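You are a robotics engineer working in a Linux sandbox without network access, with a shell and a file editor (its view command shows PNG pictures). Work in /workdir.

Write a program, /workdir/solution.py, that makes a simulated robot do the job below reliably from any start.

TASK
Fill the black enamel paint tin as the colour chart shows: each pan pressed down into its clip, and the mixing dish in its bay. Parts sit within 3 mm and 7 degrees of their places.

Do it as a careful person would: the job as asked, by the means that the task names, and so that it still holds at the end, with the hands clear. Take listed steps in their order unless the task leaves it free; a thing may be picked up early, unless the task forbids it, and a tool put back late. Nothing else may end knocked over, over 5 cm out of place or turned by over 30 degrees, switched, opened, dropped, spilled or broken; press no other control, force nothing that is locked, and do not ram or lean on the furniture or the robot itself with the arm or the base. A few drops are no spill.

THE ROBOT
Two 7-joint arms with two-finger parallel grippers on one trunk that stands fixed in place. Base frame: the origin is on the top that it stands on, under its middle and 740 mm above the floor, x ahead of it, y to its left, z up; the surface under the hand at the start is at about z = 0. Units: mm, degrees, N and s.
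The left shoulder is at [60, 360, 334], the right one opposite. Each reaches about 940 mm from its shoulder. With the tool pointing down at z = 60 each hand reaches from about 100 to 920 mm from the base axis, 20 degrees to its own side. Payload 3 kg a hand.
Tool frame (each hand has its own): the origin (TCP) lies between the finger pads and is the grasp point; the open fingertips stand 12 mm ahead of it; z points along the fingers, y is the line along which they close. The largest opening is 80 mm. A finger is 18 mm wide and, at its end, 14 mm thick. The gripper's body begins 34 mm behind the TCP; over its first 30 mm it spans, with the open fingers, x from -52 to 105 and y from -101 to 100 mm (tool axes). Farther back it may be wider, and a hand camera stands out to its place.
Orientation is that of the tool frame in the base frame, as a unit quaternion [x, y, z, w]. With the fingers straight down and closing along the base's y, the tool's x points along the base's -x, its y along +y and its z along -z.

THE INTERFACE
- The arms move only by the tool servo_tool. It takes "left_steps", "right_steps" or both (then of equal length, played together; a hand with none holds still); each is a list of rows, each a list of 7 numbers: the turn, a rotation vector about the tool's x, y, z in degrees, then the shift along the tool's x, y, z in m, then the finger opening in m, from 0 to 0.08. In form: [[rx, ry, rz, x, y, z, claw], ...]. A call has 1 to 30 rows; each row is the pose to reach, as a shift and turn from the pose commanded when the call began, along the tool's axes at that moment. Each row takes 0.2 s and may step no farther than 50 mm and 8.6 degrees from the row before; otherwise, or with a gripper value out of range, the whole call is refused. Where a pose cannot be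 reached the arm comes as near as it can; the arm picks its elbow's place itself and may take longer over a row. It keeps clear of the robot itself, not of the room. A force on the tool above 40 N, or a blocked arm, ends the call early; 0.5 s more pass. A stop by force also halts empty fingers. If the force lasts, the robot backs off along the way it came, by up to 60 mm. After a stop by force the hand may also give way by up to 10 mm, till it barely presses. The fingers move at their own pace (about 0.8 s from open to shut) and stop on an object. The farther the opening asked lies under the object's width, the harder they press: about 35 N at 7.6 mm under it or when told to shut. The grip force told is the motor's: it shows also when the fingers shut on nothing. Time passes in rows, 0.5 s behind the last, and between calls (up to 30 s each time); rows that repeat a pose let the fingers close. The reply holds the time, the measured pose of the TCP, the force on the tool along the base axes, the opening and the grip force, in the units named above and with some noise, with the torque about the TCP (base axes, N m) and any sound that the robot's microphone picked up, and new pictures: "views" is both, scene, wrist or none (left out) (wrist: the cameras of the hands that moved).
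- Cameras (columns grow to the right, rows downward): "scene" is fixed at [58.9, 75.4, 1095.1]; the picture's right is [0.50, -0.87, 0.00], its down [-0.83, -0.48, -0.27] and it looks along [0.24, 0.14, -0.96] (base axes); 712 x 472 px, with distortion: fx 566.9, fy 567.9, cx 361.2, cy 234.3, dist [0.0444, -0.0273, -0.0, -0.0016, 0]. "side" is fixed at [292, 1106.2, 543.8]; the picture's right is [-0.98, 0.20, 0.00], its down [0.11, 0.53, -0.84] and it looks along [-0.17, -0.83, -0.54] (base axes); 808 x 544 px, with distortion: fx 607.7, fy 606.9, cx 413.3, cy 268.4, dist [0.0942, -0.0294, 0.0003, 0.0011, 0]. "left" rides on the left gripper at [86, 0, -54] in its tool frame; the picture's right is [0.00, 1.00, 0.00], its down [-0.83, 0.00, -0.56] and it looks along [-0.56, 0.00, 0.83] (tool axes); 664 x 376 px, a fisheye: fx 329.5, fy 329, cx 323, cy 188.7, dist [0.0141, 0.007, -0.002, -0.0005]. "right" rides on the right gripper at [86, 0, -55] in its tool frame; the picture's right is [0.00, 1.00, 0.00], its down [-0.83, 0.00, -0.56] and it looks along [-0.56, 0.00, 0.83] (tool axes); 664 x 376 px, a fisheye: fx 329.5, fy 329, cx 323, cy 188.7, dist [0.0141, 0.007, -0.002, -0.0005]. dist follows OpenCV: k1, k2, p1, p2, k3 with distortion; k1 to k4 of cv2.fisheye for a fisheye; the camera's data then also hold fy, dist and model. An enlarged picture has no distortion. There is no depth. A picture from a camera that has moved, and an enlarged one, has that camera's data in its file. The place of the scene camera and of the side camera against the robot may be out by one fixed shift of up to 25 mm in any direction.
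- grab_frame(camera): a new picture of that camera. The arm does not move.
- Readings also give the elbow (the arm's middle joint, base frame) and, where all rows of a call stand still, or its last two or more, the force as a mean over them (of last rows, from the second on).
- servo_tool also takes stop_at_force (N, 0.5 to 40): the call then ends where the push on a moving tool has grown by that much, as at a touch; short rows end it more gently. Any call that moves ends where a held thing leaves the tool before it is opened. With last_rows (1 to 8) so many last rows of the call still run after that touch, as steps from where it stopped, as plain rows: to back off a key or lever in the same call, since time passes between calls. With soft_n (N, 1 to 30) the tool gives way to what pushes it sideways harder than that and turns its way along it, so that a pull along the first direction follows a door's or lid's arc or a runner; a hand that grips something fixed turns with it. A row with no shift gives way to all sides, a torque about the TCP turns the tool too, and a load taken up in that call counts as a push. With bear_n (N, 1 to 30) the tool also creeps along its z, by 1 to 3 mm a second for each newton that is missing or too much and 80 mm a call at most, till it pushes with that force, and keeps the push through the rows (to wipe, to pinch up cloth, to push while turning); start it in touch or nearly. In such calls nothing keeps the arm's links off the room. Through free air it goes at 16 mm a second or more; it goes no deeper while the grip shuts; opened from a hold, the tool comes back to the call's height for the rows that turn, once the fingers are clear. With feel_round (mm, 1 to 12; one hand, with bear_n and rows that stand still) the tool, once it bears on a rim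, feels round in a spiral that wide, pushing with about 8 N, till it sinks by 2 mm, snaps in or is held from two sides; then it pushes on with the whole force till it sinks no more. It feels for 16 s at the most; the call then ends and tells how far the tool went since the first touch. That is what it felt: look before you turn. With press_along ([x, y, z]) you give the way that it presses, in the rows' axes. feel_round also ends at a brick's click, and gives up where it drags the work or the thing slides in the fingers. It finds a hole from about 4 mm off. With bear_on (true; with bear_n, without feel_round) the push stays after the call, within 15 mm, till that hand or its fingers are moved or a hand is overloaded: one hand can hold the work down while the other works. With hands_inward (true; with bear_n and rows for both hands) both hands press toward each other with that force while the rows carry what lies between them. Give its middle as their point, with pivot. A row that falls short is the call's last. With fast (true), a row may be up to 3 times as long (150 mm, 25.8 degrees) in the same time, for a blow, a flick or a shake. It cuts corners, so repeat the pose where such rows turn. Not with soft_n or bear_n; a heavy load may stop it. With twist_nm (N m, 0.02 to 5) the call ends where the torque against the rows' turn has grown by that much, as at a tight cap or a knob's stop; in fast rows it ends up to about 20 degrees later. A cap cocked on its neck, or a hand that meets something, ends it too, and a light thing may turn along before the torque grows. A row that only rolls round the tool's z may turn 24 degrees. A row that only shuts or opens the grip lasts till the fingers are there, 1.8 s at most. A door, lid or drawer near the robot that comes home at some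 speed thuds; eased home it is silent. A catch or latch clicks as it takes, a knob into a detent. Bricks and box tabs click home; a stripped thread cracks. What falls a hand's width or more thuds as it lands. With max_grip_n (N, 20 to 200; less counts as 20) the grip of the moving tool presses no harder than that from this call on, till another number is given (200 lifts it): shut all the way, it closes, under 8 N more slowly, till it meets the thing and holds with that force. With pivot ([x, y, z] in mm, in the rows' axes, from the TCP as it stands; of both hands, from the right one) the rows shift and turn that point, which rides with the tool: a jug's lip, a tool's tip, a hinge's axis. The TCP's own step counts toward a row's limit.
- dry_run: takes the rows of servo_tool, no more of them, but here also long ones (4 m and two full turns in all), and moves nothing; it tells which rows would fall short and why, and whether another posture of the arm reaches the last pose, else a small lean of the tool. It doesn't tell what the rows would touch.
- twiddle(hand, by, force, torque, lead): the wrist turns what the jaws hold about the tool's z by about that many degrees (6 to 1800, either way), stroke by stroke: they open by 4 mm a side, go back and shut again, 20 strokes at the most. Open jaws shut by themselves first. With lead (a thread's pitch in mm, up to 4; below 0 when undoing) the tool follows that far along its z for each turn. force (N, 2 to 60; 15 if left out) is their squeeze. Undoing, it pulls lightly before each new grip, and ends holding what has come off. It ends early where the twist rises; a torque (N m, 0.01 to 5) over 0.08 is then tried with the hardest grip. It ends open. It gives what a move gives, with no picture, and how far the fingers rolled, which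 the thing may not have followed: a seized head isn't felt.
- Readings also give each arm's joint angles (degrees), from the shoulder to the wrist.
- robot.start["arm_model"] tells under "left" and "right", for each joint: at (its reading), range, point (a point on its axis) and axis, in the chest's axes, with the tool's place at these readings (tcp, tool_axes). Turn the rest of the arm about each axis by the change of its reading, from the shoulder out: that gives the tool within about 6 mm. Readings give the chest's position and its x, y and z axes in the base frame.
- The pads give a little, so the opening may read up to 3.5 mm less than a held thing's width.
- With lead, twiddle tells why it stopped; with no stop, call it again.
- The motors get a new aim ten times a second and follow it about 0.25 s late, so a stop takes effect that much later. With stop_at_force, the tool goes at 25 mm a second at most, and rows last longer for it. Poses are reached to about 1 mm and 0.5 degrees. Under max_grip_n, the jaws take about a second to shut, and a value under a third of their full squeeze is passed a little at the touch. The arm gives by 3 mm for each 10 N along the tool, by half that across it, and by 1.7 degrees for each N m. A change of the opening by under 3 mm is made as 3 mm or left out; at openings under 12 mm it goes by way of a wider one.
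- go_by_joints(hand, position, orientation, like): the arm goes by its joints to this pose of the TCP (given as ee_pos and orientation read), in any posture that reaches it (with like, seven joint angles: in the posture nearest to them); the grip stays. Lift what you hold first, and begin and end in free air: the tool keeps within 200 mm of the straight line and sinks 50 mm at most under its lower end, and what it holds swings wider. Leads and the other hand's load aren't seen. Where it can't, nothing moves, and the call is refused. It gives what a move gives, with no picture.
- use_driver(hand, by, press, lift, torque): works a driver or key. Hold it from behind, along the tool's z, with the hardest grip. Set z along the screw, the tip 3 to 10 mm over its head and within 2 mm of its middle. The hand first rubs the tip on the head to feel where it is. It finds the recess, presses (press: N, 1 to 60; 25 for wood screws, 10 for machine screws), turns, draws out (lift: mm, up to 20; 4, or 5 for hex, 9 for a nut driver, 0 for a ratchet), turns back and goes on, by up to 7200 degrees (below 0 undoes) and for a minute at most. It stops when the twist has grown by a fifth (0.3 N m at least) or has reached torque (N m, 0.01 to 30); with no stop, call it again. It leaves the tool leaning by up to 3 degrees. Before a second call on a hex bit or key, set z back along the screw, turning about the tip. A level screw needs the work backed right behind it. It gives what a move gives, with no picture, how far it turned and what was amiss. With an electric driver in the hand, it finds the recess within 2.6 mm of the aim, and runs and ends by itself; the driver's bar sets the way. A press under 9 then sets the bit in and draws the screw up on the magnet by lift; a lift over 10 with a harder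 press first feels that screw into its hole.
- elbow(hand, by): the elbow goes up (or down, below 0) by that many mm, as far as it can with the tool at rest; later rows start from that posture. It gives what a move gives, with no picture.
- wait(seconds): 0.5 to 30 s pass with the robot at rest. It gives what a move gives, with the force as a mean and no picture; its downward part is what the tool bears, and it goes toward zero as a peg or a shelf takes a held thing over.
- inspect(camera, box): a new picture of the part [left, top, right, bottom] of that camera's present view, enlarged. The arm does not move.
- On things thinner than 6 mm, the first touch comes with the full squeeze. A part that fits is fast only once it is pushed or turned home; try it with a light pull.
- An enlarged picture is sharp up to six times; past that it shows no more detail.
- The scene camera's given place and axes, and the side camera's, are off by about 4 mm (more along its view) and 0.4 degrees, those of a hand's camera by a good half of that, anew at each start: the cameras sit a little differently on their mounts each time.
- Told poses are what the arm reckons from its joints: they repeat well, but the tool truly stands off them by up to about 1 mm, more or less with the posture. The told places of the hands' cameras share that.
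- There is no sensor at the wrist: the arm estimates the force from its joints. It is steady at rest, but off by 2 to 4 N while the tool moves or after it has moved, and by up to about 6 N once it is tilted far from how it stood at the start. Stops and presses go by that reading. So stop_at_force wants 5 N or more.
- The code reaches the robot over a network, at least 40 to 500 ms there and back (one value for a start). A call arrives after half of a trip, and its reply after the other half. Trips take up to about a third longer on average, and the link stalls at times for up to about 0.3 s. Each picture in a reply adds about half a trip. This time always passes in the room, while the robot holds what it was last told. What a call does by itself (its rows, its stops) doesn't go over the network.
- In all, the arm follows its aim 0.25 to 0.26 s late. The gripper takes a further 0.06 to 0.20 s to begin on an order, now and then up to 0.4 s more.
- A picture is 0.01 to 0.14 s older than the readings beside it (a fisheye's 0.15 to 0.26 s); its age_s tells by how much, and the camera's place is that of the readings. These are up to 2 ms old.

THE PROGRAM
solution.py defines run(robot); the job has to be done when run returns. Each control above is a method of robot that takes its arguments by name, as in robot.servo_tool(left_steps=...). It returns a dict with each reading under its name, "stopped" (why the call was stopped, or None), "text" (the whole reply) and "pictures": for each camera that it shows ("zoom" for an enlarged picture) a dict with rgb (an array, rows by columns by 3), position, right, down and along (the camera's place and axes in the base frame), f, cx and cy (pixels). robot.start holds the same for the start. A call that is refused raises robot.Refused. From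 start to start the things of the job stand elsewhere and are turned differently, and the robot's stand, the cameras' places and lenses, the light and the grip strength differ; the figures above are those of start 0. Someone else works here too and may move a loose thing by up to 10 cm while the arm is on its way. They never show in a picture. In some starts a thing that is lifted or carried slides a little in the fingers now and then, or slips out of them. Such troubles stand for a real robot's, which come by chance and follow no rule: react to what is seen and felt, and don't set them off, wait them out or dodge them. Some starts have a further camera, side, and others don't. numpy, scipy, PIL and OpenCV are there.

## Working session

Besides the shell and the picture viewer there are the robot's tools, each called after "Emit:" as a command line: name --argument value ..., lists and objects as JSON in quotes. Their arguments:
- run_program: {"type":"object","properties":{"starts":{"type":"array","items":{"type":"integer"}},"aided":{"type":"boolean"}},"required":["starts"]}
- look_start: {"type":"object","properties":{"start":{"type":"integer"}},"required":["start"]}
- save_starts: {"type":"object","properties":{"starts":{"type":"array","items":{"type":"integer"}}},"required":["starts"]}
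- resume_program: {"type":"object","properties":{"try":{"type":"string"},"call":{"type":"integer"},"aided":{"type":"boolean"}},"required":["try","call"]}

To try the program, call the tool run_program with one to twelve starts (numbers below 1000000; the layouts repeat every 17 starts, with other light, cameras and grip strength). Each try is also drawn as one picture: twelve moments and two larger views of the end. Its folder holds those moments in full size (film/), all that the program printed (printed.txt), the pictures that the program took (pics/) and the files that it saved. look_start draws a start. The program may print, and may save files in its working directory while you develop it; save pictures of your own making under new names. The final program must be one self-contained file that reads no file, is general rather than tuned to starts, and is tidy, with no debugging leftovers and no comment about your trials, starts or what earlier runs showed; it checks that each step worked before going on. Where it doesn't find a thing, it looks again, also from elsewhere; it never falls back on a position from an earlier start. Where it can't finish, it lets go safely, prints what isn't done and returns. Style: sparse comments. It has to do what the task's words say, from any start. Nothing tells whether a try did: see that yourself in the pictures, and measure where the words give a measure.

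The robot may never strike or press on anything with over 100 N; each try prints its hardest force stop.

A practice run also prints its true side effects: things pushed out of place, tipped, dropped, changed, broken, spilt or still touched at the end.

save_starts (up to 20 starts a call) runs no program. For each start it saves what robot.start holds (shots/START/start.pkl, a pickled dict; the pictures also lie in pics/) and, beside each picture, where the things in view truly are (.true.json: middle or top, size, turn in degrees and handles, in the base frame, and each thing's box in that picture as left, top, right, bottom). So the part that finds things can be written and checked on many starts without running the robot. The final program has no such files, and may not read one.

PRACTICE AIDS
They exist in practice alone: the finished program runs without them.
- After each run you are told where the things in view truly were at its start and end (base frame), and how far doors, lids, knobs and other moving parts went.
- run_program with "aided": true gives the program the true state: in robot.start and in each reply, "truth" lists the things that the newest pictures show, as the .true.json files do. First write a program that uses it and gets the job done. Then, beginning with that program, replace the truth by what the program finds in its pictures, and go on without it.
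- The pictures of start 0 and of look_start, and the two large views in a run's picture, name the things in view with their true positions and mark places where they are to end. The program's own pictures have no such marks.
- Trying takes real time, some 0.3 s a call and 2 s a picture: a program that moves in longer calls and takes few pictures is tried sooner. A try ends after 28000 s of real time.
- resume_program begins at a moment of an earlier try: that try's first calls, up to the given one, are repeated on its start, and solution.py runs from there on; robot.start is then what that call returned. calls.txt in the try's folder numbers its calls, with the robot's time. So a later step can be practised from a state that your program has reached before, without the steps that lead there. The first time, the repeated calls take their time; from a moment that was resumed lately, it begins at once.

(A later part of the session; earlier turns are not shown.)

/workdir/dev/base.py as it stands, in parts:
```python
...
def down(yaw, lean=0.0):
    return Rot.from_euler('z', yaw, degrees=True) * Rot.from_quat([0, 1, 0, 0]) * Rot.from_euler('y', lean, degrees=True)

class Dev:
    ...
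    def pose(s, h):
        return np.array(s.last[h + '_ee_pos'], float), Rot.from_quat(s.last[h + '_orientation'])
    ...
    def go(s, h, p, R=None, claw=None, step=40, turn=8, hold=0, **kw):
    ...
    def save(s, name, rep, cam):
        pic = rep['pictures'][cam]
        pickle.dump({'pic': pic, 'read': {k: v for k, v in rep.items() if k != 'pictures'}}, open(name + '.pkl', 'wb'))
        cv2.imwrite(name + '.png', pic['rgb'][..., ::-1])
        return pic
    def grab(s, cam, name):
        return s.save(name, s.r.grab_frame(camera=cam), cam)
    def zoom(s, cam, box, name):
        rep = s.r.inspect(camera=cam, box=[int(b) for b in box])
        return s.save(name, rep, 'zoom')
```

View /workdir/v/sd.png

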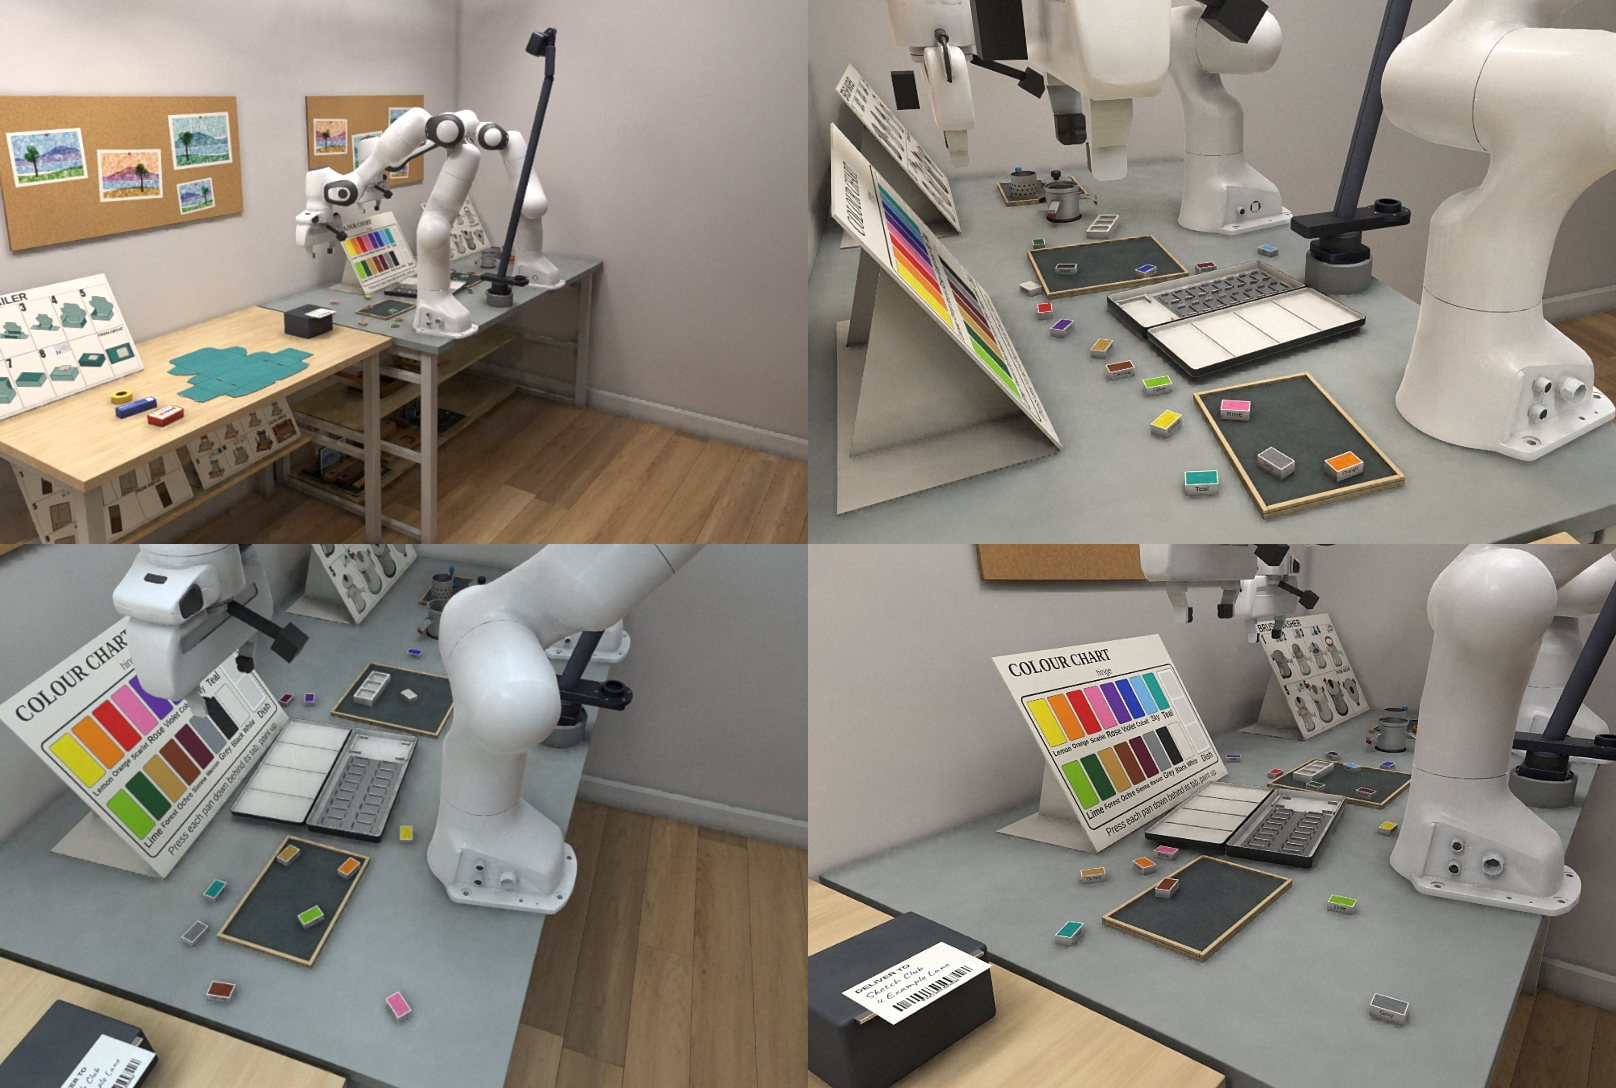

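View /workdir/runs/002_start0/film.png

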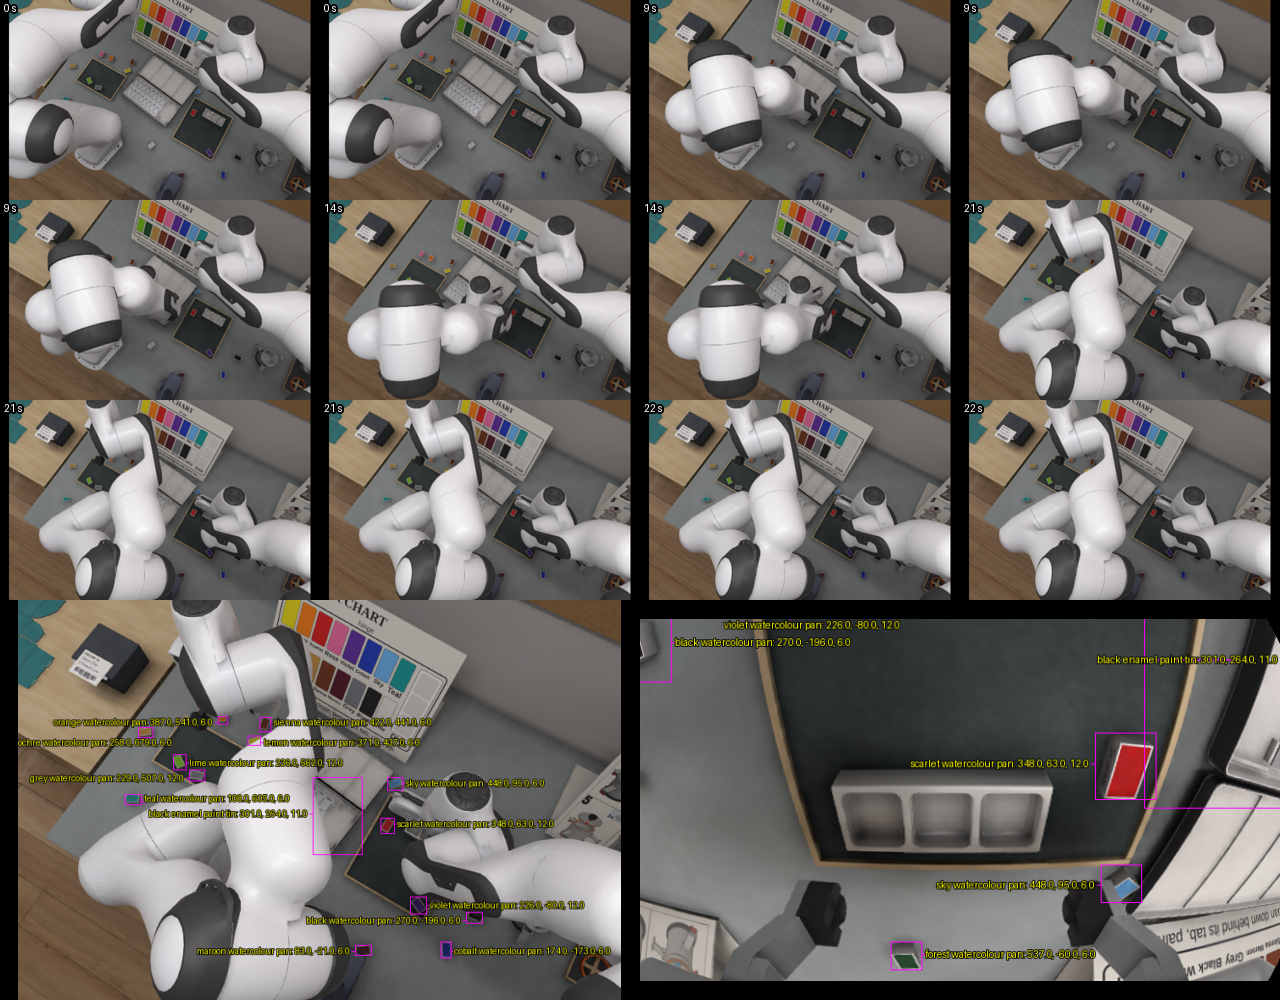

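```bash
cd /workdir; cat > dev/cam.py <<'E'
import numpy as np, cv2, pickle, json
def load(f):
    if f.endswith('.pkl'): return pickle.load(open(f,'rb'))['pic']
    p=json.load(open(f.replace('.png','.json'))); p['rgb']=cv2.imread(f)[...,::-1].copy(); return p
def project(p,P):
    P=np.asarray(P,float); d=P-np.asarray(p['position'])
    x,y,z=d@np.asarray(p['right']),d@np.asarray(p['down']),d@np.asarray(p['along'])
    m=p.get('model'); k=p.get('dist')
    if m=='fisheye':
        r=np.hypot(x,y)+1e-9; t=np.arctan2(r,z); t2=t*t
        s=t*(1+t2*(k[0]+t2*(k[1]+t2*(k[2]+t2*k[3]))))/r; a,b=x*s,y*s
    else:
        z=np.maximum(z,1e-3); a,b=x/z,y/z
        if m=='radial':
            r2=a*a+b*b; r2c=np.minimum(r2,1.2); g=1+r2c*(k[0]+r2c*(k[1]+r2c*k[4]))
            a,b=a*g+2*k[2]*a*b+k[3]*(r2+2*a*a), b*g+k[2]*(r2+2*b*b)+2*k[3]*a*b
    return np.stack([p['cx']+p['f']*a,p['cy']+p.get('fy',p['f'])*b],-1)
def ray(p,uv):
    uv=np.asarray(uv,float); a=(uv[...,0]-p['cx'])/p['f']; b=(uv[...,1]-p['cy'])/p.get('fy',p['f'])
    m=p.get('model'); k=p.get('dist')
    if m=='fisheye':
        td=np.hypot(a,b)+1e-9; t=td.copy()
        for _ in range(8):
            t2=t*t; t=td/(1+t2*(k[0]+t2*(k[1]+t2*(k[2]+t2*k[3]))))
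        v=np.stack([a/td*np.sin(t),b/td*np.sin(t),np.cos(t)],-1)
    elif m=='radial':
        q=cv2.undistortPoints(np.stack([a,b],-1).reshape(-1,1,2),np.eye(3),np.asarray(k,float)).reshape(uv.shape)
        v=np.concatenate([q,np.ones_like(q[...,:1])],-1)
    else: v=np.stack([a,b,np.ones_like(a)],-1)
    v=v@np.array([p['right'],p['down'],p['along']]); return v/np.linalg.norm(v,axis=-1,keepdims=True)
def hit(p,uv,z):
    v=ray(p,uv); c=np.asarray(p['position']); return c+v*((z-c[2])/v[...,2])[...,None]
def tri(obs):
    A=np.zeros((3,3));b=np.zeros(3)
    for p,uv in obs:
        v=ray(p,uv);M=np.eye(3)-np.outer(v,v);A+=M;b+=M@np.asarray(p['position'])
    X=np.linalg.solve(A,b); return X,[np.linalg.norm(np.cross(X-p['position'],ray(p,uv))) for p,uv in obs]
def rect(p,c,yaw,z,w,h,res):
    u=(np.arange(int(w*res))+.5)/res-w/2; v=h/2-(np.arange(int(h*res))+.5)/res
    U,V=np.meshgrid(u,v); a=np.radians(yaw)
    P=np.stack([c[0]+U*np.cos(a)-V*np.sin(a),c[1]+U*np.sin(a)+V*np.cos(a),np.full_like(U,z)],-1)
    uv=project(p,P).astype(np.float32)
    return cv2.remap(p['rgb'],uv[...,0],uv[...,1],cv2.INTER_CUBIC)
def grid(im,w,h,res,step=10):
    im=np.ascontiguousarray(im)
    for x in range(-int(w/2//step)*step,int(w/2)+1,step):
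        X=int((x+w/2)*res); cv2.line(im,(X,0),(X,8),(255,0,0),1); 
        if x%(2*step)==0: cv2.putText(im,str(x),(X-10,20),0,0.35,(255,0,0))
    for y in range(-int(h/2//step)*step,int(h/2)+1,step):
        Y=int((h/2-y)*res); cv2.line(im,(0,Y),(8,Y),(255,0,0),1); cv2.putText(im,str(y),(10,Y+4),0,0.35,(255,0,0))
    return im
def sv(f,im): cv2.imwrite(f,np.ascontiguousarray(im[...,::-1]))
E
python3 - <<'E'
import sys; sys.path.insert(0,'dev')
from cam import *
R='runs/002_start0/'
p=load(R+'a1.pkl')
im=rect(p,[301,264],-97,6,280,140,5)
sv('v/t.png',grid(im,280,140,5))
a3,a5,a8=[load(R+f'a{i}.pkl') for i in (3,5,8)]
def T(P): 
    a=np.radians(-97); d=np.array(P)-[301,264,0]
    return np.round([d[0]*np.cos(a)+d[1]*np.sin(a),-d[0]*np.sin(a)+d[1]*np.cos(a),d[2]],2)
for uv in [(113,152),(375,154),(636,155),(110,470),(373,470),(634,470),(173,213),(314,213),(174,189),(172,405),(313,405),(172,429)]:
    print(uv,T(hit(a3,uv,7)))
print(tri([(a3,(375,152)),(a5,(372,322))]))
print(tri([(a3,(373,472)),(a5,(361,475))]))
print(tri([(a3,(173,213)),(a5,(246,370))]))
print(tri([(a3,(314,213)),(a5,(332,370))]))
print(tri([(a3,(172,405)),(a5,(250,461))]))
E
```

```text
(113, 152) [ 14.33 -12.34   7.  ]
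(375, 154) [ -8.14 -12.07   7.  ]
(636, 155) [-30.52 -11.89   7.  ]
(110, 470) [14.71 14.94  7.  ]
(373, 470) [-7.85 15.03  7.  ]
(634, 470) [-30.25  15.13   7.  ]
(173, 213) [ 9.21 -7.08  7.  ]
(314, 213) [-2.88 -7.03  7.  ]
(174, 189) [ 9.11 -9.14  7.  ]
(172, 405) [9.37 9.38 7.  ]
(313, 405) [-2.73  9.43  7.  ]
(172, 429) [ 9.38 11.44  7.  ]
(array([290.08185138, 273.57843453,   9.59886968]), [np.float64(0.16240484811928965), np.float64(0.16240484811932523)])
(array([316.67758003, 269.78443398,  11.08826118]), [np.float64(0.013679807678219405), np.float64(0.013679807678117347)])
(array([293.29271396, 256.17736972,  13.3932526 ]), [np.float64(0.08134520427495513), np.float64(0.08134520427495699)])
(array([294.74246215, 267.67407486,  13.27698571]), [np.float64(0.08273941066267662), np.float64(0.08273941066260447)])
(array([308.90456012, 254.23806063,  14.35081011]), [np.float64(0.14724092488006962), np.float64(0.1472409248801142)])
```

View /workdir/v/t.png

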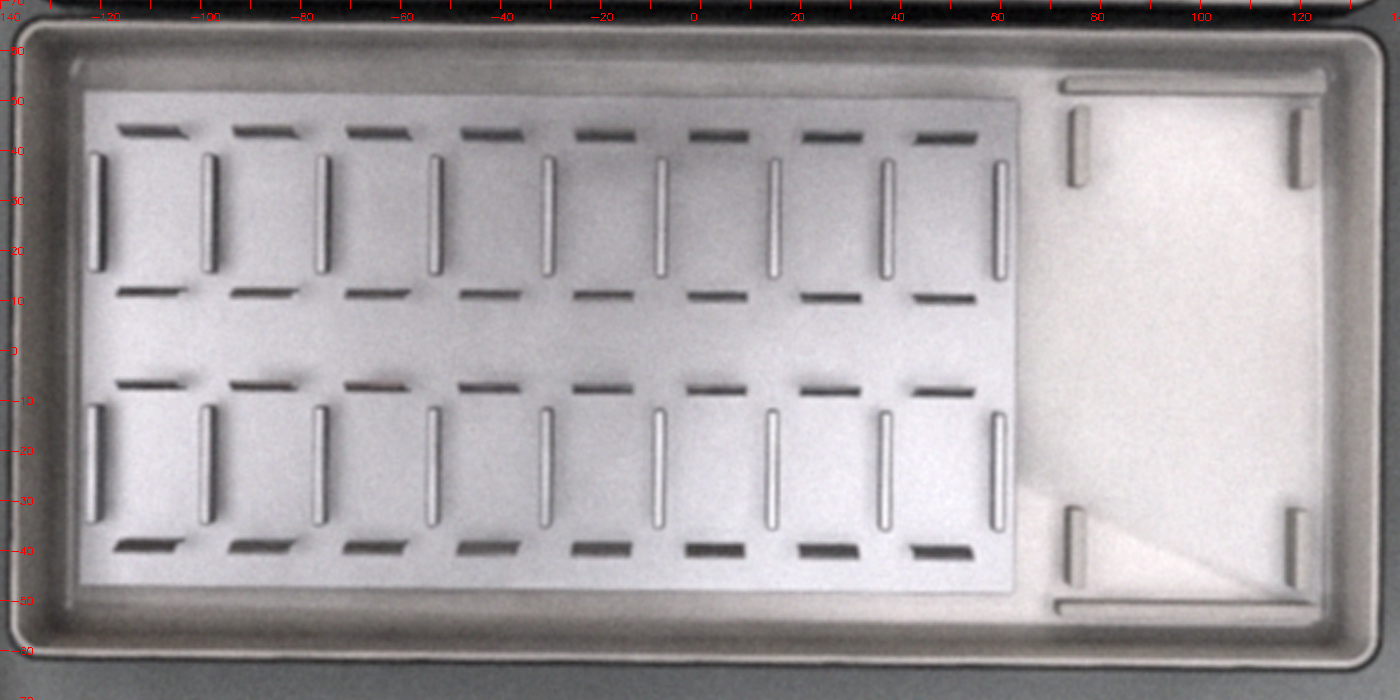

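```bash
cd /workdir; cat > dev/kin.py <<'E'
class Kin:
    def __init__(s, m, chest):
        s.at = np.array(m['at']); s.lim = np.array(m['range']); s.pt = np.array(m['point']) + chest
        s.ax = np.array(m['axis']); s.ax /= np.linalg.norm(s.ax, axis=1)[:, None]
        s.tcp = np.array(m['tcp']) + chest; s.R = Rot.from_matrix(np.array(m['tool_axes']).T).as_matrix()
    def fk(s, q):
        R = np.eye(3); t = np.zeros(3); P = []; A = []
        for i in range(7):
            P.append(R @ s.pt[i] + t); A.append(R @ s.ax[i])
            Q = cv2.Rodrigues(s.ax[i] * np.radians(q[i] - s.at[i]))[0]
            t = t + R @ (s.pt[i] - Q @ s.pt[i]); R = R @ Q
        return R @ s.tcp + t, R @ s.R, np.array(P), np.array(A)
    def ik(s, p, R, q0):
        q = np.array(q0, float)
        for _ in range(100):
            x, M, P, A = s.fk(q)
            e = np.r_[p - x, 300 * Rot.from_matrix(R @ M.T).as_rotvec()]
            if np.linalg.norm(e) < 0.05: return q
            J = np.r_[np.cross(A, x - P).T, 300 * A.T]
            dq = np.degrees(J.T @ np.linalg.solve(J @ J.T + 100 * np.eye(6), e))
            q = np.clip(q + dq * min(1, 20 / np.abs(dq).max()), s.lim[:, 0] + 2, s.lim[:, 1] - 2)
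        return None
E
cat dev/base.py dev/kin.py - > solution.py <<'E'

def run(robot):
    d = Dev(robot)
    K = {h: Kin(robot.start['arm_model'][h], np.array(robot.start['chest position'])) for h in ('left', 'right')}
    def gj(h, p, R, seed):
        q = K[h].ik(np.array(p, float), R.as_matrix(), seed)
        print('want', p, None if q is None else q.round(1))
        if q is None: return
        t = d.last['time']
        try:
            d.last = robot.go_by_joints(hand=h, position=[float(x) for x in p], orientation=R.as_quat().tolist(), like=q.tolist())
        except robot.Refused as e:
            print('refused', e); return
        L = d.last
        print('   got', L[h + '_ee_pos'], L[h + '_orientation'], L[h + '_joint angles'], round(L['time'] - t, 1), L['stopped'], 'fk', K[h].fk(L[h + '_joint angles'])[0].round(1))
    def dry(h, p, R):
        p0, R0 = d.pose(h)
        row = [*(R0.inv() * R).as_rotvec(degrees=True), *(R0.inv().apply(np.array(p) - p0) / 1000), 0.04]
        r = robot.dry_run(**{h + '_steps': [[float(x) for x in row]]})
        print('dry', p, {k: v for k, v in r.items() if k not in ('pictures',) and not k.startswith(('left', 'right', 'chest'))})
    gj('right', [450, -300, 350], down(0), [0, 0, 0, 120, 0, 60, 0])
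    print(d.last['text'])
    gj('left', [330, 600, 100], down(0), [-40, 0, 0, 120, 0, 60, 0])
    def side(name):
        from math import inf
        pic = robot.start['pictures']['side']
        p = d.pose('left')[0] + [0, 0, 70] - pic['position']
        u = pic['cx'] + pic['f'] * (p @ pic['right']) / (p @ pic['along']); v = pic['cy'] + pic['f'] * (p @ pic['down']) / (p @ pic['along'])
        d.zoom('side', [max(0, u - 200), max(0, v - 140), u + 200, v + 140], name)
    side('h0')
    d.go('left', [330, 600, 100], down(90), claw=30); side('h1')
    gj('left', [330, 600, 150], down(0) * Rot.from_euler('x', 0, degrees=True), [-40, 0, 0, 120, 0, 60, 0])
    d.go('left', [330, 600, 150], Rot.from_euler('x', -35, degrees=True) * down(0), claw=30); side('h2')
    d.go('left', [330, 600, 150], Rot.from_euler('x', -35, degrees=True) * down(90), claw=0, hold=3); side('h3')
    d.grab('left', 'shut')
    d.go('left', [330, 600, 200], down(0), claw=40)
    gj('left', [400, 400, 300], down(0), [0, 0, 0, 120, 0, 60, 0])
    gj('left', [400, 400, 300], down(0), [50, 0, -50, 120, 0, 60, 0])
    gj('left', [400, 400, 300], down(0), [-50, 0, 50, 120, 0, 60, 0])
    gj('left', [265, 360, 100], down(90), [60, 30, -60, 160, 90, 30, 0])
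    gj('left', [265, 360, 100], down(90), [-60, 30, 60, 160, -90, 30, 0])
    gj('left', [265, 360, 100], down(-90), [-60, 30, 60, 160, -90, 30, 0])
    gj('left', [400, 500, 300], down(0), [0, 0, 0, 120, 0, 60, 0])
    gj('right', [200, -50, 150], down(180), [60, 0, 0, 120, 0, 60, -100])
    for p in ([130, -21, 15], [100, -21, 15], [83, -21, 15], [60, -21, 15], [0, 0, 15], [0, 0, 200], [300, 0, -30], [171, 357, 15], [700, 0, 50]):
        dry('right', p, down(180))
    d.grab('right', 'p0')
    d.go('right', [200, -150, 150], down(150)); d.grab('right', 'p1')
    d.go('right', [150, -200, 120], down(120)); d.grab('right', 'p2')
    d.go('right', [200, 100, 120], down(200)); d.grab('right', 'p3')
E
```

```text
(no output)
```

Emit:
run_program --starts '[0]'

```text
start 0: the program ran to its end; ended at 41 s after 33 calls; force stops 0; side effects: none; picture: runs/003_start0/film.png
truly, at the start (base frame, mm): black enamel paint tin middle [301.0, 264.0, 11.0], turned -97.0 degrees; lemon watercolour pan middle [371.0, 437.0, 6.0], turned -129.0 degrees; orange watercolour pan middle [387.0, 541.0, 6.0], turned 117.0 degrees; scarlet watercolour pan middle [348.0, 63.0, 12.0], turned -91.0 degrees; rose watercolour pan middle [382.0, 592.0, 6.0], turned -86.0 degrees; violet watercolour pan middle [226.0, -80.0, 12.0], turned -26.0 degrees; cobalt watercolour pan middle [174.0, -173.0, 6.0], turned -64.0 degrees; sky watercolour pan middle [448.0, 95.0, 6.0], turned -129.0 degrees; teal watercolour pan middle [108.0, 605.0, 6.0], turned -154.0 degrees; lime watercolour pan middle [236.0, 562.0, 12.0], turned -33.0 degrees; forest watercolour pan middle [537.0, -60.0, 6.0], turned -81.0 degrees; ochre watercolour pan middle [258.0, 679.0, 6.0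], turned 36.0 degrees; sienna watercolour pan middle [422.0, 441.0, 6.0], turned -78.0 degrees; maroon watercolour pan middle [83.0, -21.0, 6.0], turned -144.0 degrees; grey watercolour pan middle [229.0, 507.0, 12.0], turned -160.0 degrees; black watercolour pan middle [270.0, -196.0, 6.0], turned -174.0 degrees
truly, at the end (base frame, mm): black enamel paint tin middle [301.0, 264.0, 11.0], turned -97.0 degrees; lemon watercolour pan middle [371.0, 437.0, 6.0], turned -129.0 degrees; orange watercolour pan middle [387.0, 541.0, 6.0], turned 117.0 degrees; scarlet watercolour pan middle [348.0, 63.0, 12.0], turned -91.0 degrees; rose watercolour pan middle [382.0, 592.0, 6.0], turned -86.0 degrees; violet watercolour pan middle [226.0, -80.0, 12.0], turned -26.0 degrees; cobalt watercolour pan middle [174.0, -173.0, 6.0], turned -64.0 degrees; sky watercolour pan middle [448.0, 95.0, 6.0], turned -129.0 degrees; teal watercolour pan middle [108.0, 605.0, 6.0], turned -154.0 degrees; lime watercolour pan middle [236.0, 562.0, 12.0], turned -33.0 degrees; forest watercolour pan middle [537.0, -60.0, 6.0], turned -81.0 degrees; ochre watercolour pan middle [258.0, 679.0, 6.0], turned 36.0 degrees; sienna watercolour pan middle [422.0, 441.0, 6.0], turned -78.0 degrees; maroon watercolour pan middle [83.0, -21.0, 6.0], turned -144.0 degrees; grey watercolour pan middle [229.0, 507.0, 12.0], turned -160.0 degrees; black watercolour pan middle [270.0, -196.0, 6.0], turned -174.0 degrees
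42.9  35.8 155.9  26.3  63.6 -28.5]
   got [400.1, 399.6, 299.6] [-0.002, 1.0, 0.0, 0.001] [-41.3, -41.7, 33.4, 156.2, 24.4, 62.7, -26.7] 3.1 None fk [399.7 399.9 299.2]
want [265, 360, 100] None
want [265, 360, 100] None
want [265, 360, 100] None
want [400, 500, 300] [-11.1 -30.5 -11.  153.2  -6.6  57.  -17. ]
   got [400.2, 499.7, 299.7] [0.0, 1.0, -0.001, 0.001] [-11.2, -30.5, -10.9, 153.3, -6.5, 56.9, -17.1] 2.2 None fk [400.  499.8 299.5]
want [200, -50, 150] [  64.1  -14.1    1.8  166.9    0.9   27.2 -115. ]
   got [199.4, -49.9, 150.0] [1.0, 0.003, 0.0, 0.003] [62.3, -14.0, 4.0, 166.7, 1.9, 27.7, -115.8] 3.7 None fk [199.2 -50.3 149.4]
dry [130, -21, 15] {'stopped': None, 'text': 'every row is in reach', 'every row is in reach': ''}
dry [100, -21, 15] {'stopped': None, 'text': 'every row is in reach', 'every row is in reach': ''}
dry [83, -21, 15] {'stopped': None, 'text': 'every row is in reach', 'every row is in reach': ''}
dry [60, -21, 15] {'stopped': None, 'text': "right hand would fall short: row 1 (row 1: the arm would meet the robot's body; short by 34.0 mm and 0.0 degrees; no clear posture reaches the last pose from here; it does with the tool turned by [0.0, 30.0, 0.0] degrees about the base axes)"}
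dry [0, 0, 15] {'stopped': None, 'text': "right hand would fall short: row 1 (row 1: the arm would meet the robot's body; short by 86.0 mm and 0.0 degrees; no clear posture reaches the last pose from here)"}
dry [0, 0, 200] {'stopped': None, 'text': "right hand would fall short: row 1 (row 1: the arm would meet the robot's body; short by 44.0 mm and 0.0 degrees; no clear posture reaches the last pose from here)"}
dry [300, 0, -30] {'stopped': None, 'text': 'every row is in reach', 'every row is in reach': ''}
dry [171, 357, 15] {'stopped': None, 'text': "right hand would fall short: row 1 (row 1: the arm would meet the robot's body; short by 131.0 mm and 0.0 degrees; no clear posture reaches the last pose from here)"}
dry [700, 0, 50] {'stopped': None, 'text': 'every row is in reach', 'every row is in reach': ''}
right go [ 200 -150  150] -> [201.2, -143.1, 149.1] F [0.5, -1.5, 1.7] w 79.9 0.1 stop None j [-0.1, -98.6, 86.1, 173.7, 87.3, 99.0, -145.3] t 37.6
right go [ 150 -200  120] -> [200.1, -143.7, 149.5] F [1.2, -1.8, 0.6] w 79.9 0.0 stop None j [0.3, -98.4, 86.0, 173.8, 87.2, 99.0, -144.7] t 38.7
right go [200 100 120] -> [200.2, -66.3, 139.6] F [-0.6, 0.3, 2.0] w 79.9 0.0 stop None j [-6.2, -85.2, 87.0, 161.9, 85.6, 86.5, -154.7] t 40.3
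```

```bash
cd /workdir; R=runs/003_start0; grep -v "^left_\|^right_\|^chest" $R/printed.txt | head -30 | cut -c1-250; python3 - <<'E'
from PIL import Image
W=Image.new('RGB',(1616,1088))
for i in range(4):
    im=Image.open(f'runs/003_start0/h{i}.png').convert('RGB'); 
    W.paste(im,((i%2)*808,(i//2)*544))
W.save(f'v/sd.png')
W=Image.new('RGB',(1328,752))
for i,n in enumerate(['shut','p0','p1','p3']):
    im=Image.open(f'runs/003_start0/{n}.png').convert('RGB'); 
    W.paste(im,((i%2)*664,(i//2)*376))
W.save(f'v/t.png')
E
```

```text
want [450, -300, 350] [  4.2 -27.9   4.1 143.9   2.2  63.9   6.9]
   got [449.9, -300.5, 350.2] [0.0, 1.0, 0.001, 0.001] [4.1, -27.9, 4.1, 143.9, 2.2, 63.9, 6.8] 2.2 None fk [ 450.2 -300.6  350.3]
time: 2.2
want [330, 600, 100] [-3.880e+01 -1.000e-01 -2.800e+00  1.631e+02 -0.000e+00  1.700e+01
 -4.160e+01]
   got [329.5, 599.5, 99.3] [-0.001, 1.0, -0.002, 0.001] [-34.6, 0.0, -7.0, 163.1, 0.7, 17.0, -42.2] 1.9 None fk [329.5 599.8  99.4]
left go [330 600 100] -> [330.3, 600.5, 100.2] F [-0.9, 0.0, 0.1] w 30.0 0.0 stop None j [-33.8, 0.0, -7.8, 163.1, -0.3, 16.8, 48.7] t 7.5
want [330, 600, 150] [-38.9 -10.6  -3.  163.1  -1.2  27.4 -40.8]
   got [330.0, 600.4, 149.5] [0.0, 1.0, -0.001, 0.003] [-37.9, -10.5, -4.1, 163.2, -1.1, 27.2, -41.0] 3.3 None fk [330.1 600.  149.4]
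left go [330 600 150] -> [330.5, 599.2, 150.7] F [-0.5, -0.5, 1.4] w 30.0 0.0 stop None j [-36.6, 3.0, -14.2, 144.3, 24.6, 63.6, -68.0] t 12.4
left go [330 600 150] -> [329.9, 600.6, 149.8] F [-0.9, 0.9, 1.0] w 0.0 26.4 stop None j [-34.1, 3.4, -16.8, 144.0, 24.1, 63.9, 22.0] t 16.4
left go [330 600 200] -> [330.0, 599.5, 199.8] F [-1.2, -0.8, 0.0] w 40.0 0.1 stop None j [-28.3, -20.2, -14.8, 161.8, -8.2, 37.8, -35.8] t 20.0
want [400, 400, 300] [ -3.5 -35.4  -3.2 157.2  -2.2  58.2  -4.9]
   got [400.0, 399.9, 300.4] [-0.001, 1.0, 0.002, -0.002] [-3.7, -35.3, -2.9, 157.0, -2.2, 58.4, -4.8] 1.6 None fk [400.  400.3 300.6]
want [400, 400, 300] [ 36.1 -45.7 -40.6 155.5 -30.7  65.8  18.8]
   got [399.9, 399.9, 300.2] [-0.002, 1.0, 0.0, 0.003] [36.1, -46.0, -40.7, 155.6, -31.0, 65.7, 19.2] 2.0 None fk [400.  400.2 300.2]
want [400, 400, 300] [-44.  -42.9  35.8 155.9  26.3  63.6 -28.5]
   got [400.1, 399.6, 299.6] [-0.002, 1.0, 0.0, 0.001] [-41.3, -41.7, 33.4, 156.2, 24.4, 62.7, -26.7] 3.1 None fk [399.7 399.9 299.2]
want [265, 360, 100] None
want [265, 360, 100] None
want [265, 360, 100] None
want [400, 500, 300] [-11.1 -30.5 -11.  153.2  -6.6  57.  -17. ]
   got [400.2, 499.7, 299.7] [0.0, 1.0, -0.001, 0.001] [-11.2, -30.5, -10.9, 153.3, -6.5, 56.9, -17.1] 2.2 None fk [400.  499.8 299.5]
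want [200, -50, 150] [  64.1  -14.1    1.8  166.9    0.9   27.2 -115. ]
   got [199.4, -49.9, 150.0] [1.0, 0.003, 0.0, 0.003] [62.3, -14.0, 4.0, 166.7, 1.9, 27.7, -115.8] 3.7 None fk [199.2 -50.3 149.4]
dry [130, -21, 15] {'stopped': None, 'text': 'every row is in reach', 'every row is in reach': ''}
dry [100, -21, 15] {'stopped': None, 'text': 'every row is in reach', 'every row is in reach': ''}
dry [83, -21, 15] {'stopped': None, 'text': 'every row is in reach', 'every row is in reach': ''}
dry [60, -21, 15] {'stopped': None, 'text': "right hand would fall short: row 1 (row 1: the arm would meet the robot's body; short by 34.0 mm and 0.0 degrees; no clear posture reaches the last pose from here; it does with the tool turned by [0.0, 30.
dry [0, 0, 15] {'stopped': None, 'text': "right hand would fall short: row 1 (row 1: the arm would meet the robot's body; short by 86.0 mm and 0.0 degrees; no clear posture reaches the last pose from here)"}
```

View /workdir/v/sd.png

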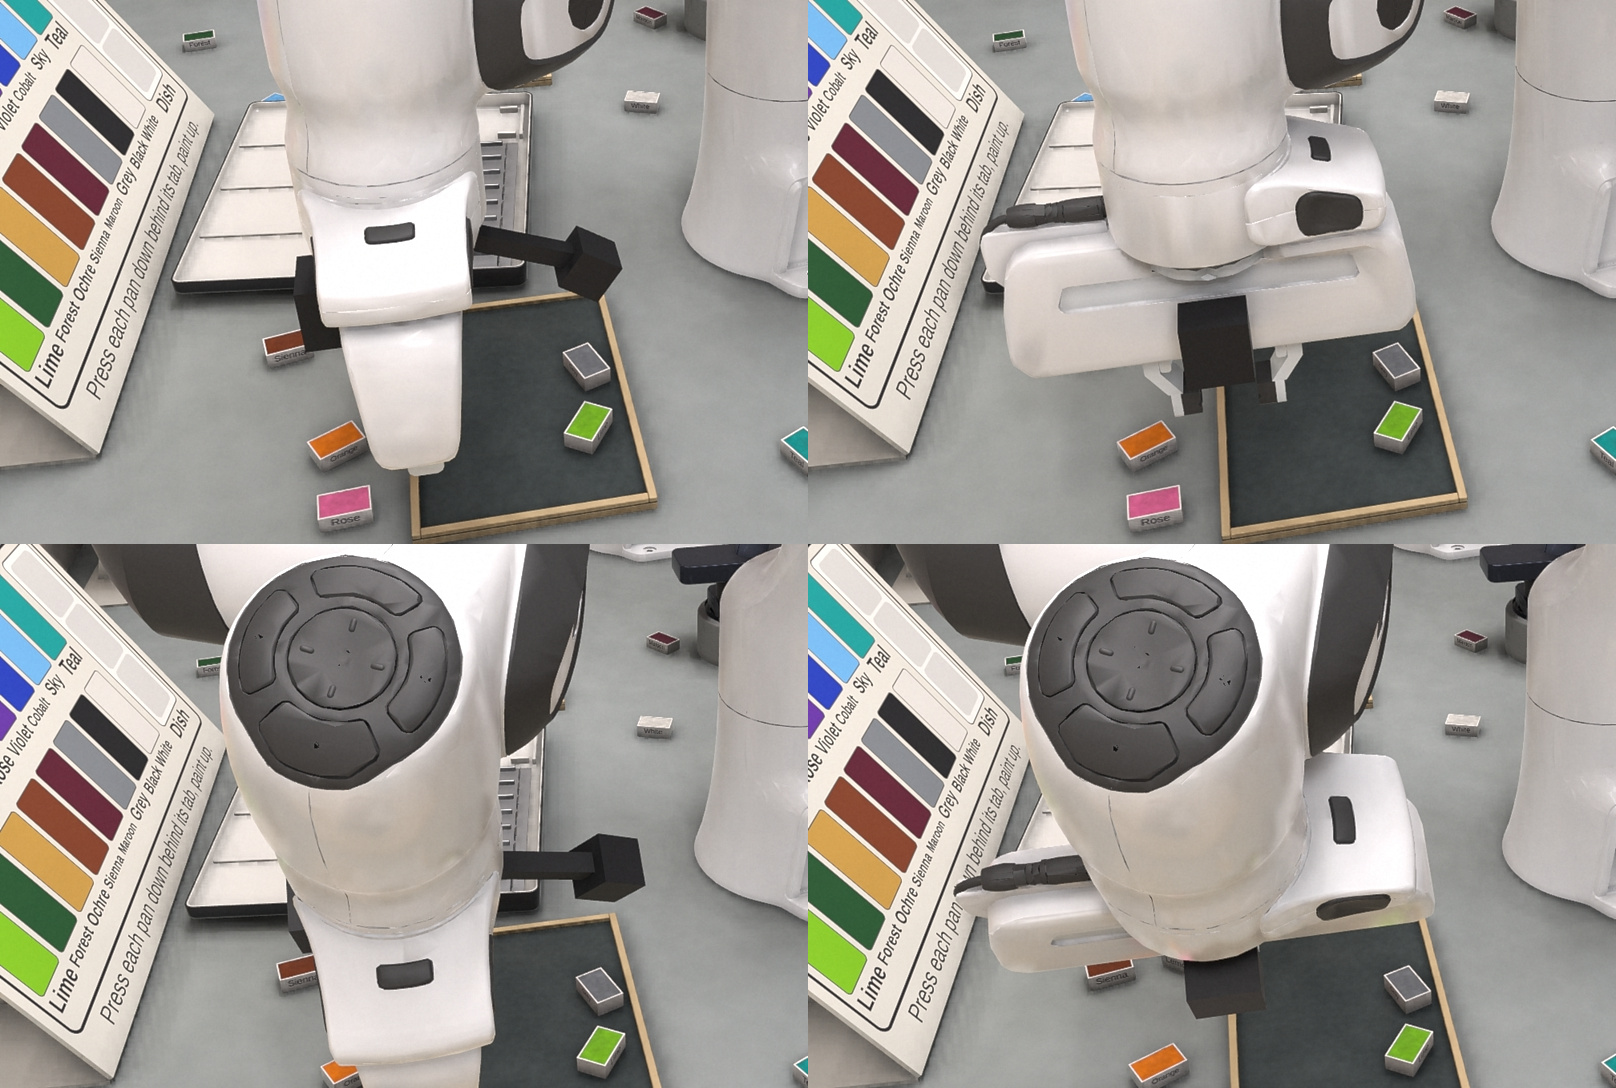

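View /workdir/v/t.png

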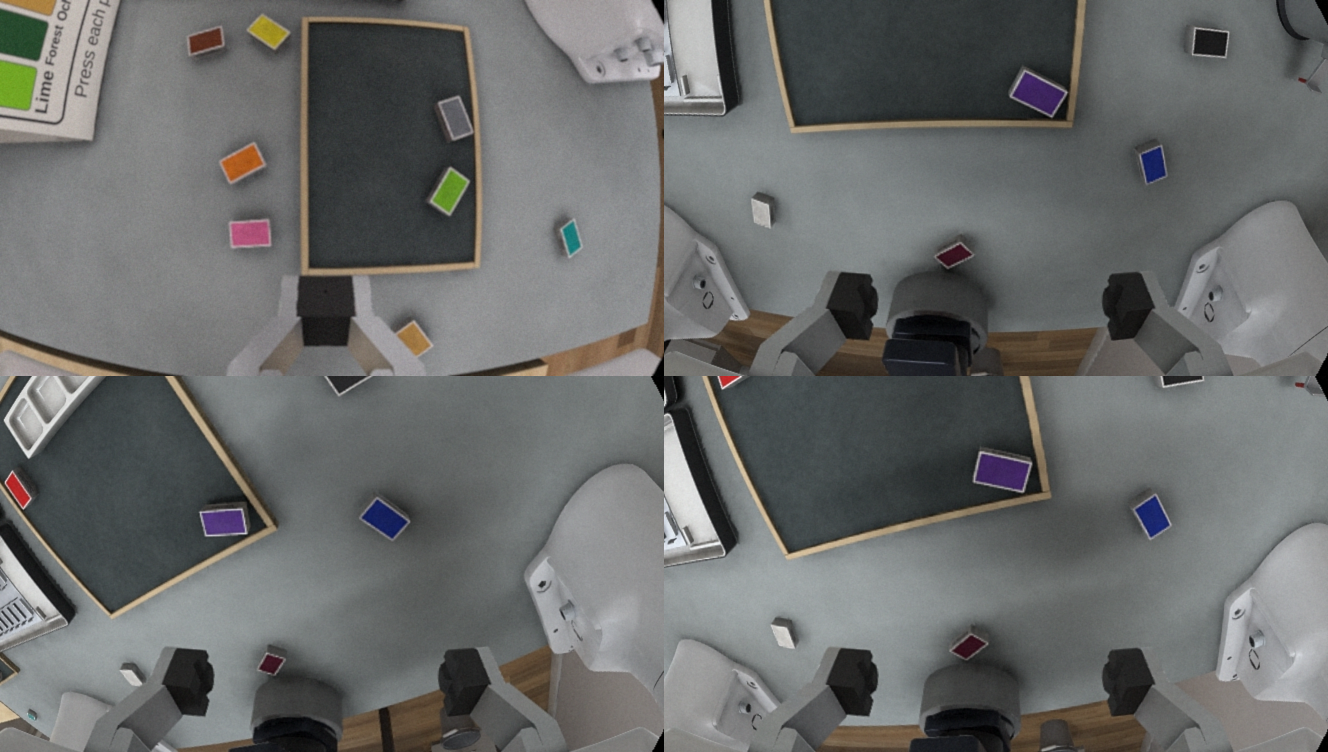

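```bash
cd /workdir; cat >> dev/kin.py <<'E'

def gj(d, K, h, p, R, seed=None):
    q = K[h].ik(np.array(p, float), R.as_matrix(), d.last[h + '_joint angles'] if seed is None else seed)
    if q is None: print('no ik', p); return
    d.last = L = d.r.go_by_joints(hand=h, position=[float(x) for x in p], orientation=R.as_quat().tolist(), like=q.tolist())
    print('   gj', L[h + '_ee_pos'], L[h + '_joint angles'], L['time'], L['stopped'])
def extra(L):
    return [l for l in L['text'].split('\n') if not l.startswith(('left_', 'right_', 'chest', 'time'))]
E
cat dev/base.py dev/kin.py - > solution.py <<'E'

def run(robot):
    d = Dev(robot); h = 'right'
    K = {h: Kin(robot.start['arm_model'][h], np.array(robot.start['chest position'])) for h in ('left', 'right')}
    gj(d, K, 'left', [250, 700, 350], down(-60))
    a = np.radians(-97.3); c = np.array([301, 264.])
    def slot(i, row):
        u, v = -106.6 + 22.15 * i, (25.3 if row == 0 else -25.3)
        return c + u * np.array([np.cos(a), np.sin(a)]) + v * np.array([-np.sin(a), np.cos(a)])
    def fine(p, R, **kw):
        d.go(h, p, R, **kw); d.go(h, p, R, **kw)
    Rp = down(-97.3 + 180)
    d.go(h, [348, 63, 100], down(89), claw=40)
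    d.go(h, [348, 63, 45], down(89)); d.grab(h, 'b0'); d.zoom(h, [220, 170, 426, 376], 'b1')
    fine([348, 63, 24], down(89))
    d.go(h, [348, 63, 24], down(89), claw=0, hold=4); print(extra(d.last))
    d.zoom(h, [220, 170, 426, 376], 'b2')
    d.go(h, [348, 63, 70], down(89))
    s = slot(5, 0)
    d.go(h, [*s, 70], Rp); d.grab(h, 'b3')
    fine([*s, 36], Rp); d.grab(h, 'b4'); d.zoom(h, [220, 170, 426, 376], 'b5')
    d.go(h, [*s, 20], Rp, step=1, stop_at_force=8); print(extra(d.last))
    d.zoom(h, [220, 170, 426, 376], 'b6')
    d.zoom('side', [250, 210, 370, 300], 'b6s')
    p = d.pose(h)[0]
    d.go(h, p, Rp, claw=35, hold=2)
    d.zoom(h, [220, 170, 426, 376], 'b7')
    d.go(h, [*s, 45], Rp); d.zoom(h, [220, 170, 426, 376], 'b8')
    d.go(h, [*s, 45], Rp, claw=0, hold=3)
    d.go(h, [*s, 22], Rp, step=1, stop_at_force=30); print(extra(d.last))
    d.last = robot.wait(seconds=0.5); print(d.last[h + '_ee_pos'], d.last[h + '_ft_force'], extra(d.last))
    d.go(h, [*s, 45], Rp, claw=35); d.zoom(h, [220, 170, 426, 376], 'b9')
    d.go(h, [*s, 80], Rp, claw=0)
    for nm, t in (('bay', c + 97 * np.array([np.cos(a), np.sin(a)])), ('tabs', slot(6, 1) / 2 + slot(6, 0) / 2), ('div', slot(7, 1)), ('table', [180, 60]), ('tray', [290, 0])):
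        d.go(h, [*t, 60], Rp); d.go(h, [*t, 30], Rp)
        d.go(h, [*t, 5], Rp, step=1, stop_at_force=6); print(nm)
        d.go(h, [*t, 60], Rp)
E
```

```text
(no output)
```

Emit:
run_program --starts '[0]'

```text
start 0: the program ran to its end; ended at 68 s after 49 calls; force stops 0; side effects: none; picture: runs/004_start0/film.png
truly, at the start (base frame, mm): black enamel paint tin middle [301.0, 264.0, 11.0], turned -97.0 degrees; lemon watercolour pan middle [371.0, 437.0, 6.0], turned -129.0 degrees; orange watercolour pan middle [387.0, 541.0, 6.0], turned 117.0 degrees; scarlet watercolour pan middle [348.0, 63.0, 12.0], turned -91.0 degrees; rose watercolour pan middle [382.0, 592.0, 6.0], turned -86.0 degrees; violet watercolour pan middle [226.0, -80.0, 12.0], turned -26.0 degrees; cobalt watercolour pan middle [174.0, -173.0, 6.0], turned -64.0 degrees; sky watercolour pan middle [448.0, 95.0, 6.0], turned -129.0 degrees; teal watercolour pan middle [108.0, 605.0, 6.0], turned -154.0 degrees; lime watercolour pan middle [236.0, 562.0, 12.0], turned -33.0 degrees; forest watercolour pan middle [537.0, -60.0, 6.0], turned -81.0 degrees; ochre watercolour pan middle [258.0, 679.0, 6.0], turned 36.0 degrees; sienna watercolour pan middle [422.0, 441.0, 6.0], turned -78.0 degrees; maroon watercolour pan middle [83.0, -21.0, 6.0], turned -144.0 degrees; grey watercolour pan middle [229.0, 507.0, 12.0], turned -160.0 degrees; black watercolour pan middle [270.0, -196.0, 6.0], turned -174.0 degrees
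truly, at the end (base frame, mm): black enamel paint tin middle [301.0, 264.0, 11.0], turned -97.0 degrees; lemon watercolour pan middle [371.0, 437.0, 6.0], turned -129.0 degrees; orange watercolour pan middle [387.0, 541.0, 6.0], turned 117.0 degrees; scarlet watercolour pan middle [326.0, 257.0, 14.0], turned -97.0 degrees; rose watercolour pan middle [382.0, 592.0, 6.0], turned -86.0 degrees; violet watercolour pan middle [226.0, -80.0, 12.0], turned -26.0 degrees; cobalt watercolour pan middle [174.0, -173.0, 6.0], turned -64.0 degrees; sky watercolour pan middle [448.0, 95.0, 6.0], turned -129.0 degrees; teal watercolour pan middle [108.0, 605.0, 6.0], turned -154.0 degrees; lime watercolour pan middle [236.0, 562.0, 12.0], turned -33.0 degrees; forest watercolour pan middle [537.0, -60.0, 6.0], turned -81.0 degrees; ochre watercolour pan middle [258.0, 679.0, 6.0], turned 36.0 degrees; sienna watercolour pan middle [422.0, 441.0, 6.0], turned -78.0 degrees; maroon watercolour pan middle [83.0, -21.0, 6.0], turned -144.0 degrees; grey watercolour pan middle [229.0, 507.0, 12.0], turned -160.0 degrees; black watercolour pan middle [270.0, -196.0, 6.0], turned -174.0 degrees
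by as much as was asked; the commanded pose now lies on the row's line, as far along as the tool got j [55.4, 44.0, 13.2, 103.4, -16.5, 34.3, -3.9] t 45.2
tabs
right go [297.7 237.9  60. ] -> [297.0, 237.5, 59.7] F [-0.7, -0.7, 1.2] w 0.0 27.0 stop None j [54.6, 39.9, 14.4, 105.0, -15.6, 36.9, -4.4] t 46.1
right go [269.7 219.2  60. ] -> [270.3, 219.4, 60.8] F [2.0, 0.7, 2.2] w 0.0 26.5 stop None j [55.1, 36.5, 14.9, 111.3, -15.7, 34.2, -2.4] t 47.1
right go [269.7 219.2  30. ] -> [269.4, 219.3, 29.6] F [-0.3, -0.2, 1.7] w 0.0 28.0 stop None j [56.3, 40.3, 13.5, 110.2, -17.2, 31.4, -1.2] t 48.1
right go [269.7 219.2   5. ] -> [269.7, 219.0, 20.6] F [0.9, 0.6, 1.0] w 0.0 27.2 stop stopped in row 14 (right hand): the force on the tool changed by as much as was asked; the commanded pose now lies on the row's line, as far along as the tool got j [56.5, 41.4, 13.2, 109.8, -17.5, 30.6, -1.0] t 51.5
div
right go [269.7 219.2  60. ] -> [270.7, 218.7, 59.1] F [-0.4, -1.1, 2.0] w 0.0 27.3 stop None j [54.9, 36.7, 15.1, 111.2, -15.8, 34.2, -2.4] t 52.3
right go [180  60  60] -> [179.7, 60.5, 61.1] F [1.3, 0.8, 1.2] w 0.0 26.8 stop None j [53.7, 16.8, 17.1, 148.0, -17.0, 16.5, 3.8] t 54.0
right go [180  60  30] -> [179.4, 60.6, 29.5] F [-0.7, -1.6, 1.3] w 0.0 27.1 stop None j [57.8, 22.5, 12.0, 146.3, -22.4, 12.5, 8.1] t 54.9
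right go [180  60   5] -> [180.6, 60.2, 12.3] F [0.3, -2.0, 1.3] w 0.0 27.6 stop stopped in row 20 (right hand): the force on the tool changed by as much as was asked; the commanded pose now lies on the row's line, as far along as the tool got j [59.8, 25.6, 9.5, 145.2, -24.3, 10.3, 9.5] t 59.5
table
right go [180  60  60] -> [179.9, 59.5, 59.6] F [1.7, -1.1, -0.7] w 0.0 27.8 stop None j [53.0, 17.1, 17.6, 148.0, -17.6, 16.5, 4.0] t 60.6
right go [290   0  60] -> [289.6, -0.5, 60.5] F [0.4, -1.7, -0.2] w 0.0 27.1 stop None j [38.5, 15.8, 15.7, 149.9, -16.5, 15.5, -13.4] t 62.0
right go [290   0  30] -> [290.2, 0.5, 30.3] F [-2.0, -2.4, 1.8] w 0.0 27.2 stop None j [41.8, 21.6, 11.3, 148.1, -21.1, 11.3, -9.3] t 62.9
right go [290   0   5] -> [290.5, 0.3, 18.5] F [-0.1, 1.4, 1.5] w 0.0 27.2 stop stopped in row 16 (right hand): the force on the tool changed by as much as was asked; the commanded pose now lies on the row's line, as far along as the tool got j [43.2, 23.8, 9.5, 147.4, -22.6, 9.8, -8.6] t 66.8
tray
right go [290   0  60] -> [289.7, 0.5, 59.8] F [-0.1, 0.1, 1.8] w 0.0 26.9 stop None j [37.5, 16.1, 16.5, 149.8, -17.0, 15.3, -13.0] t 67.8
```

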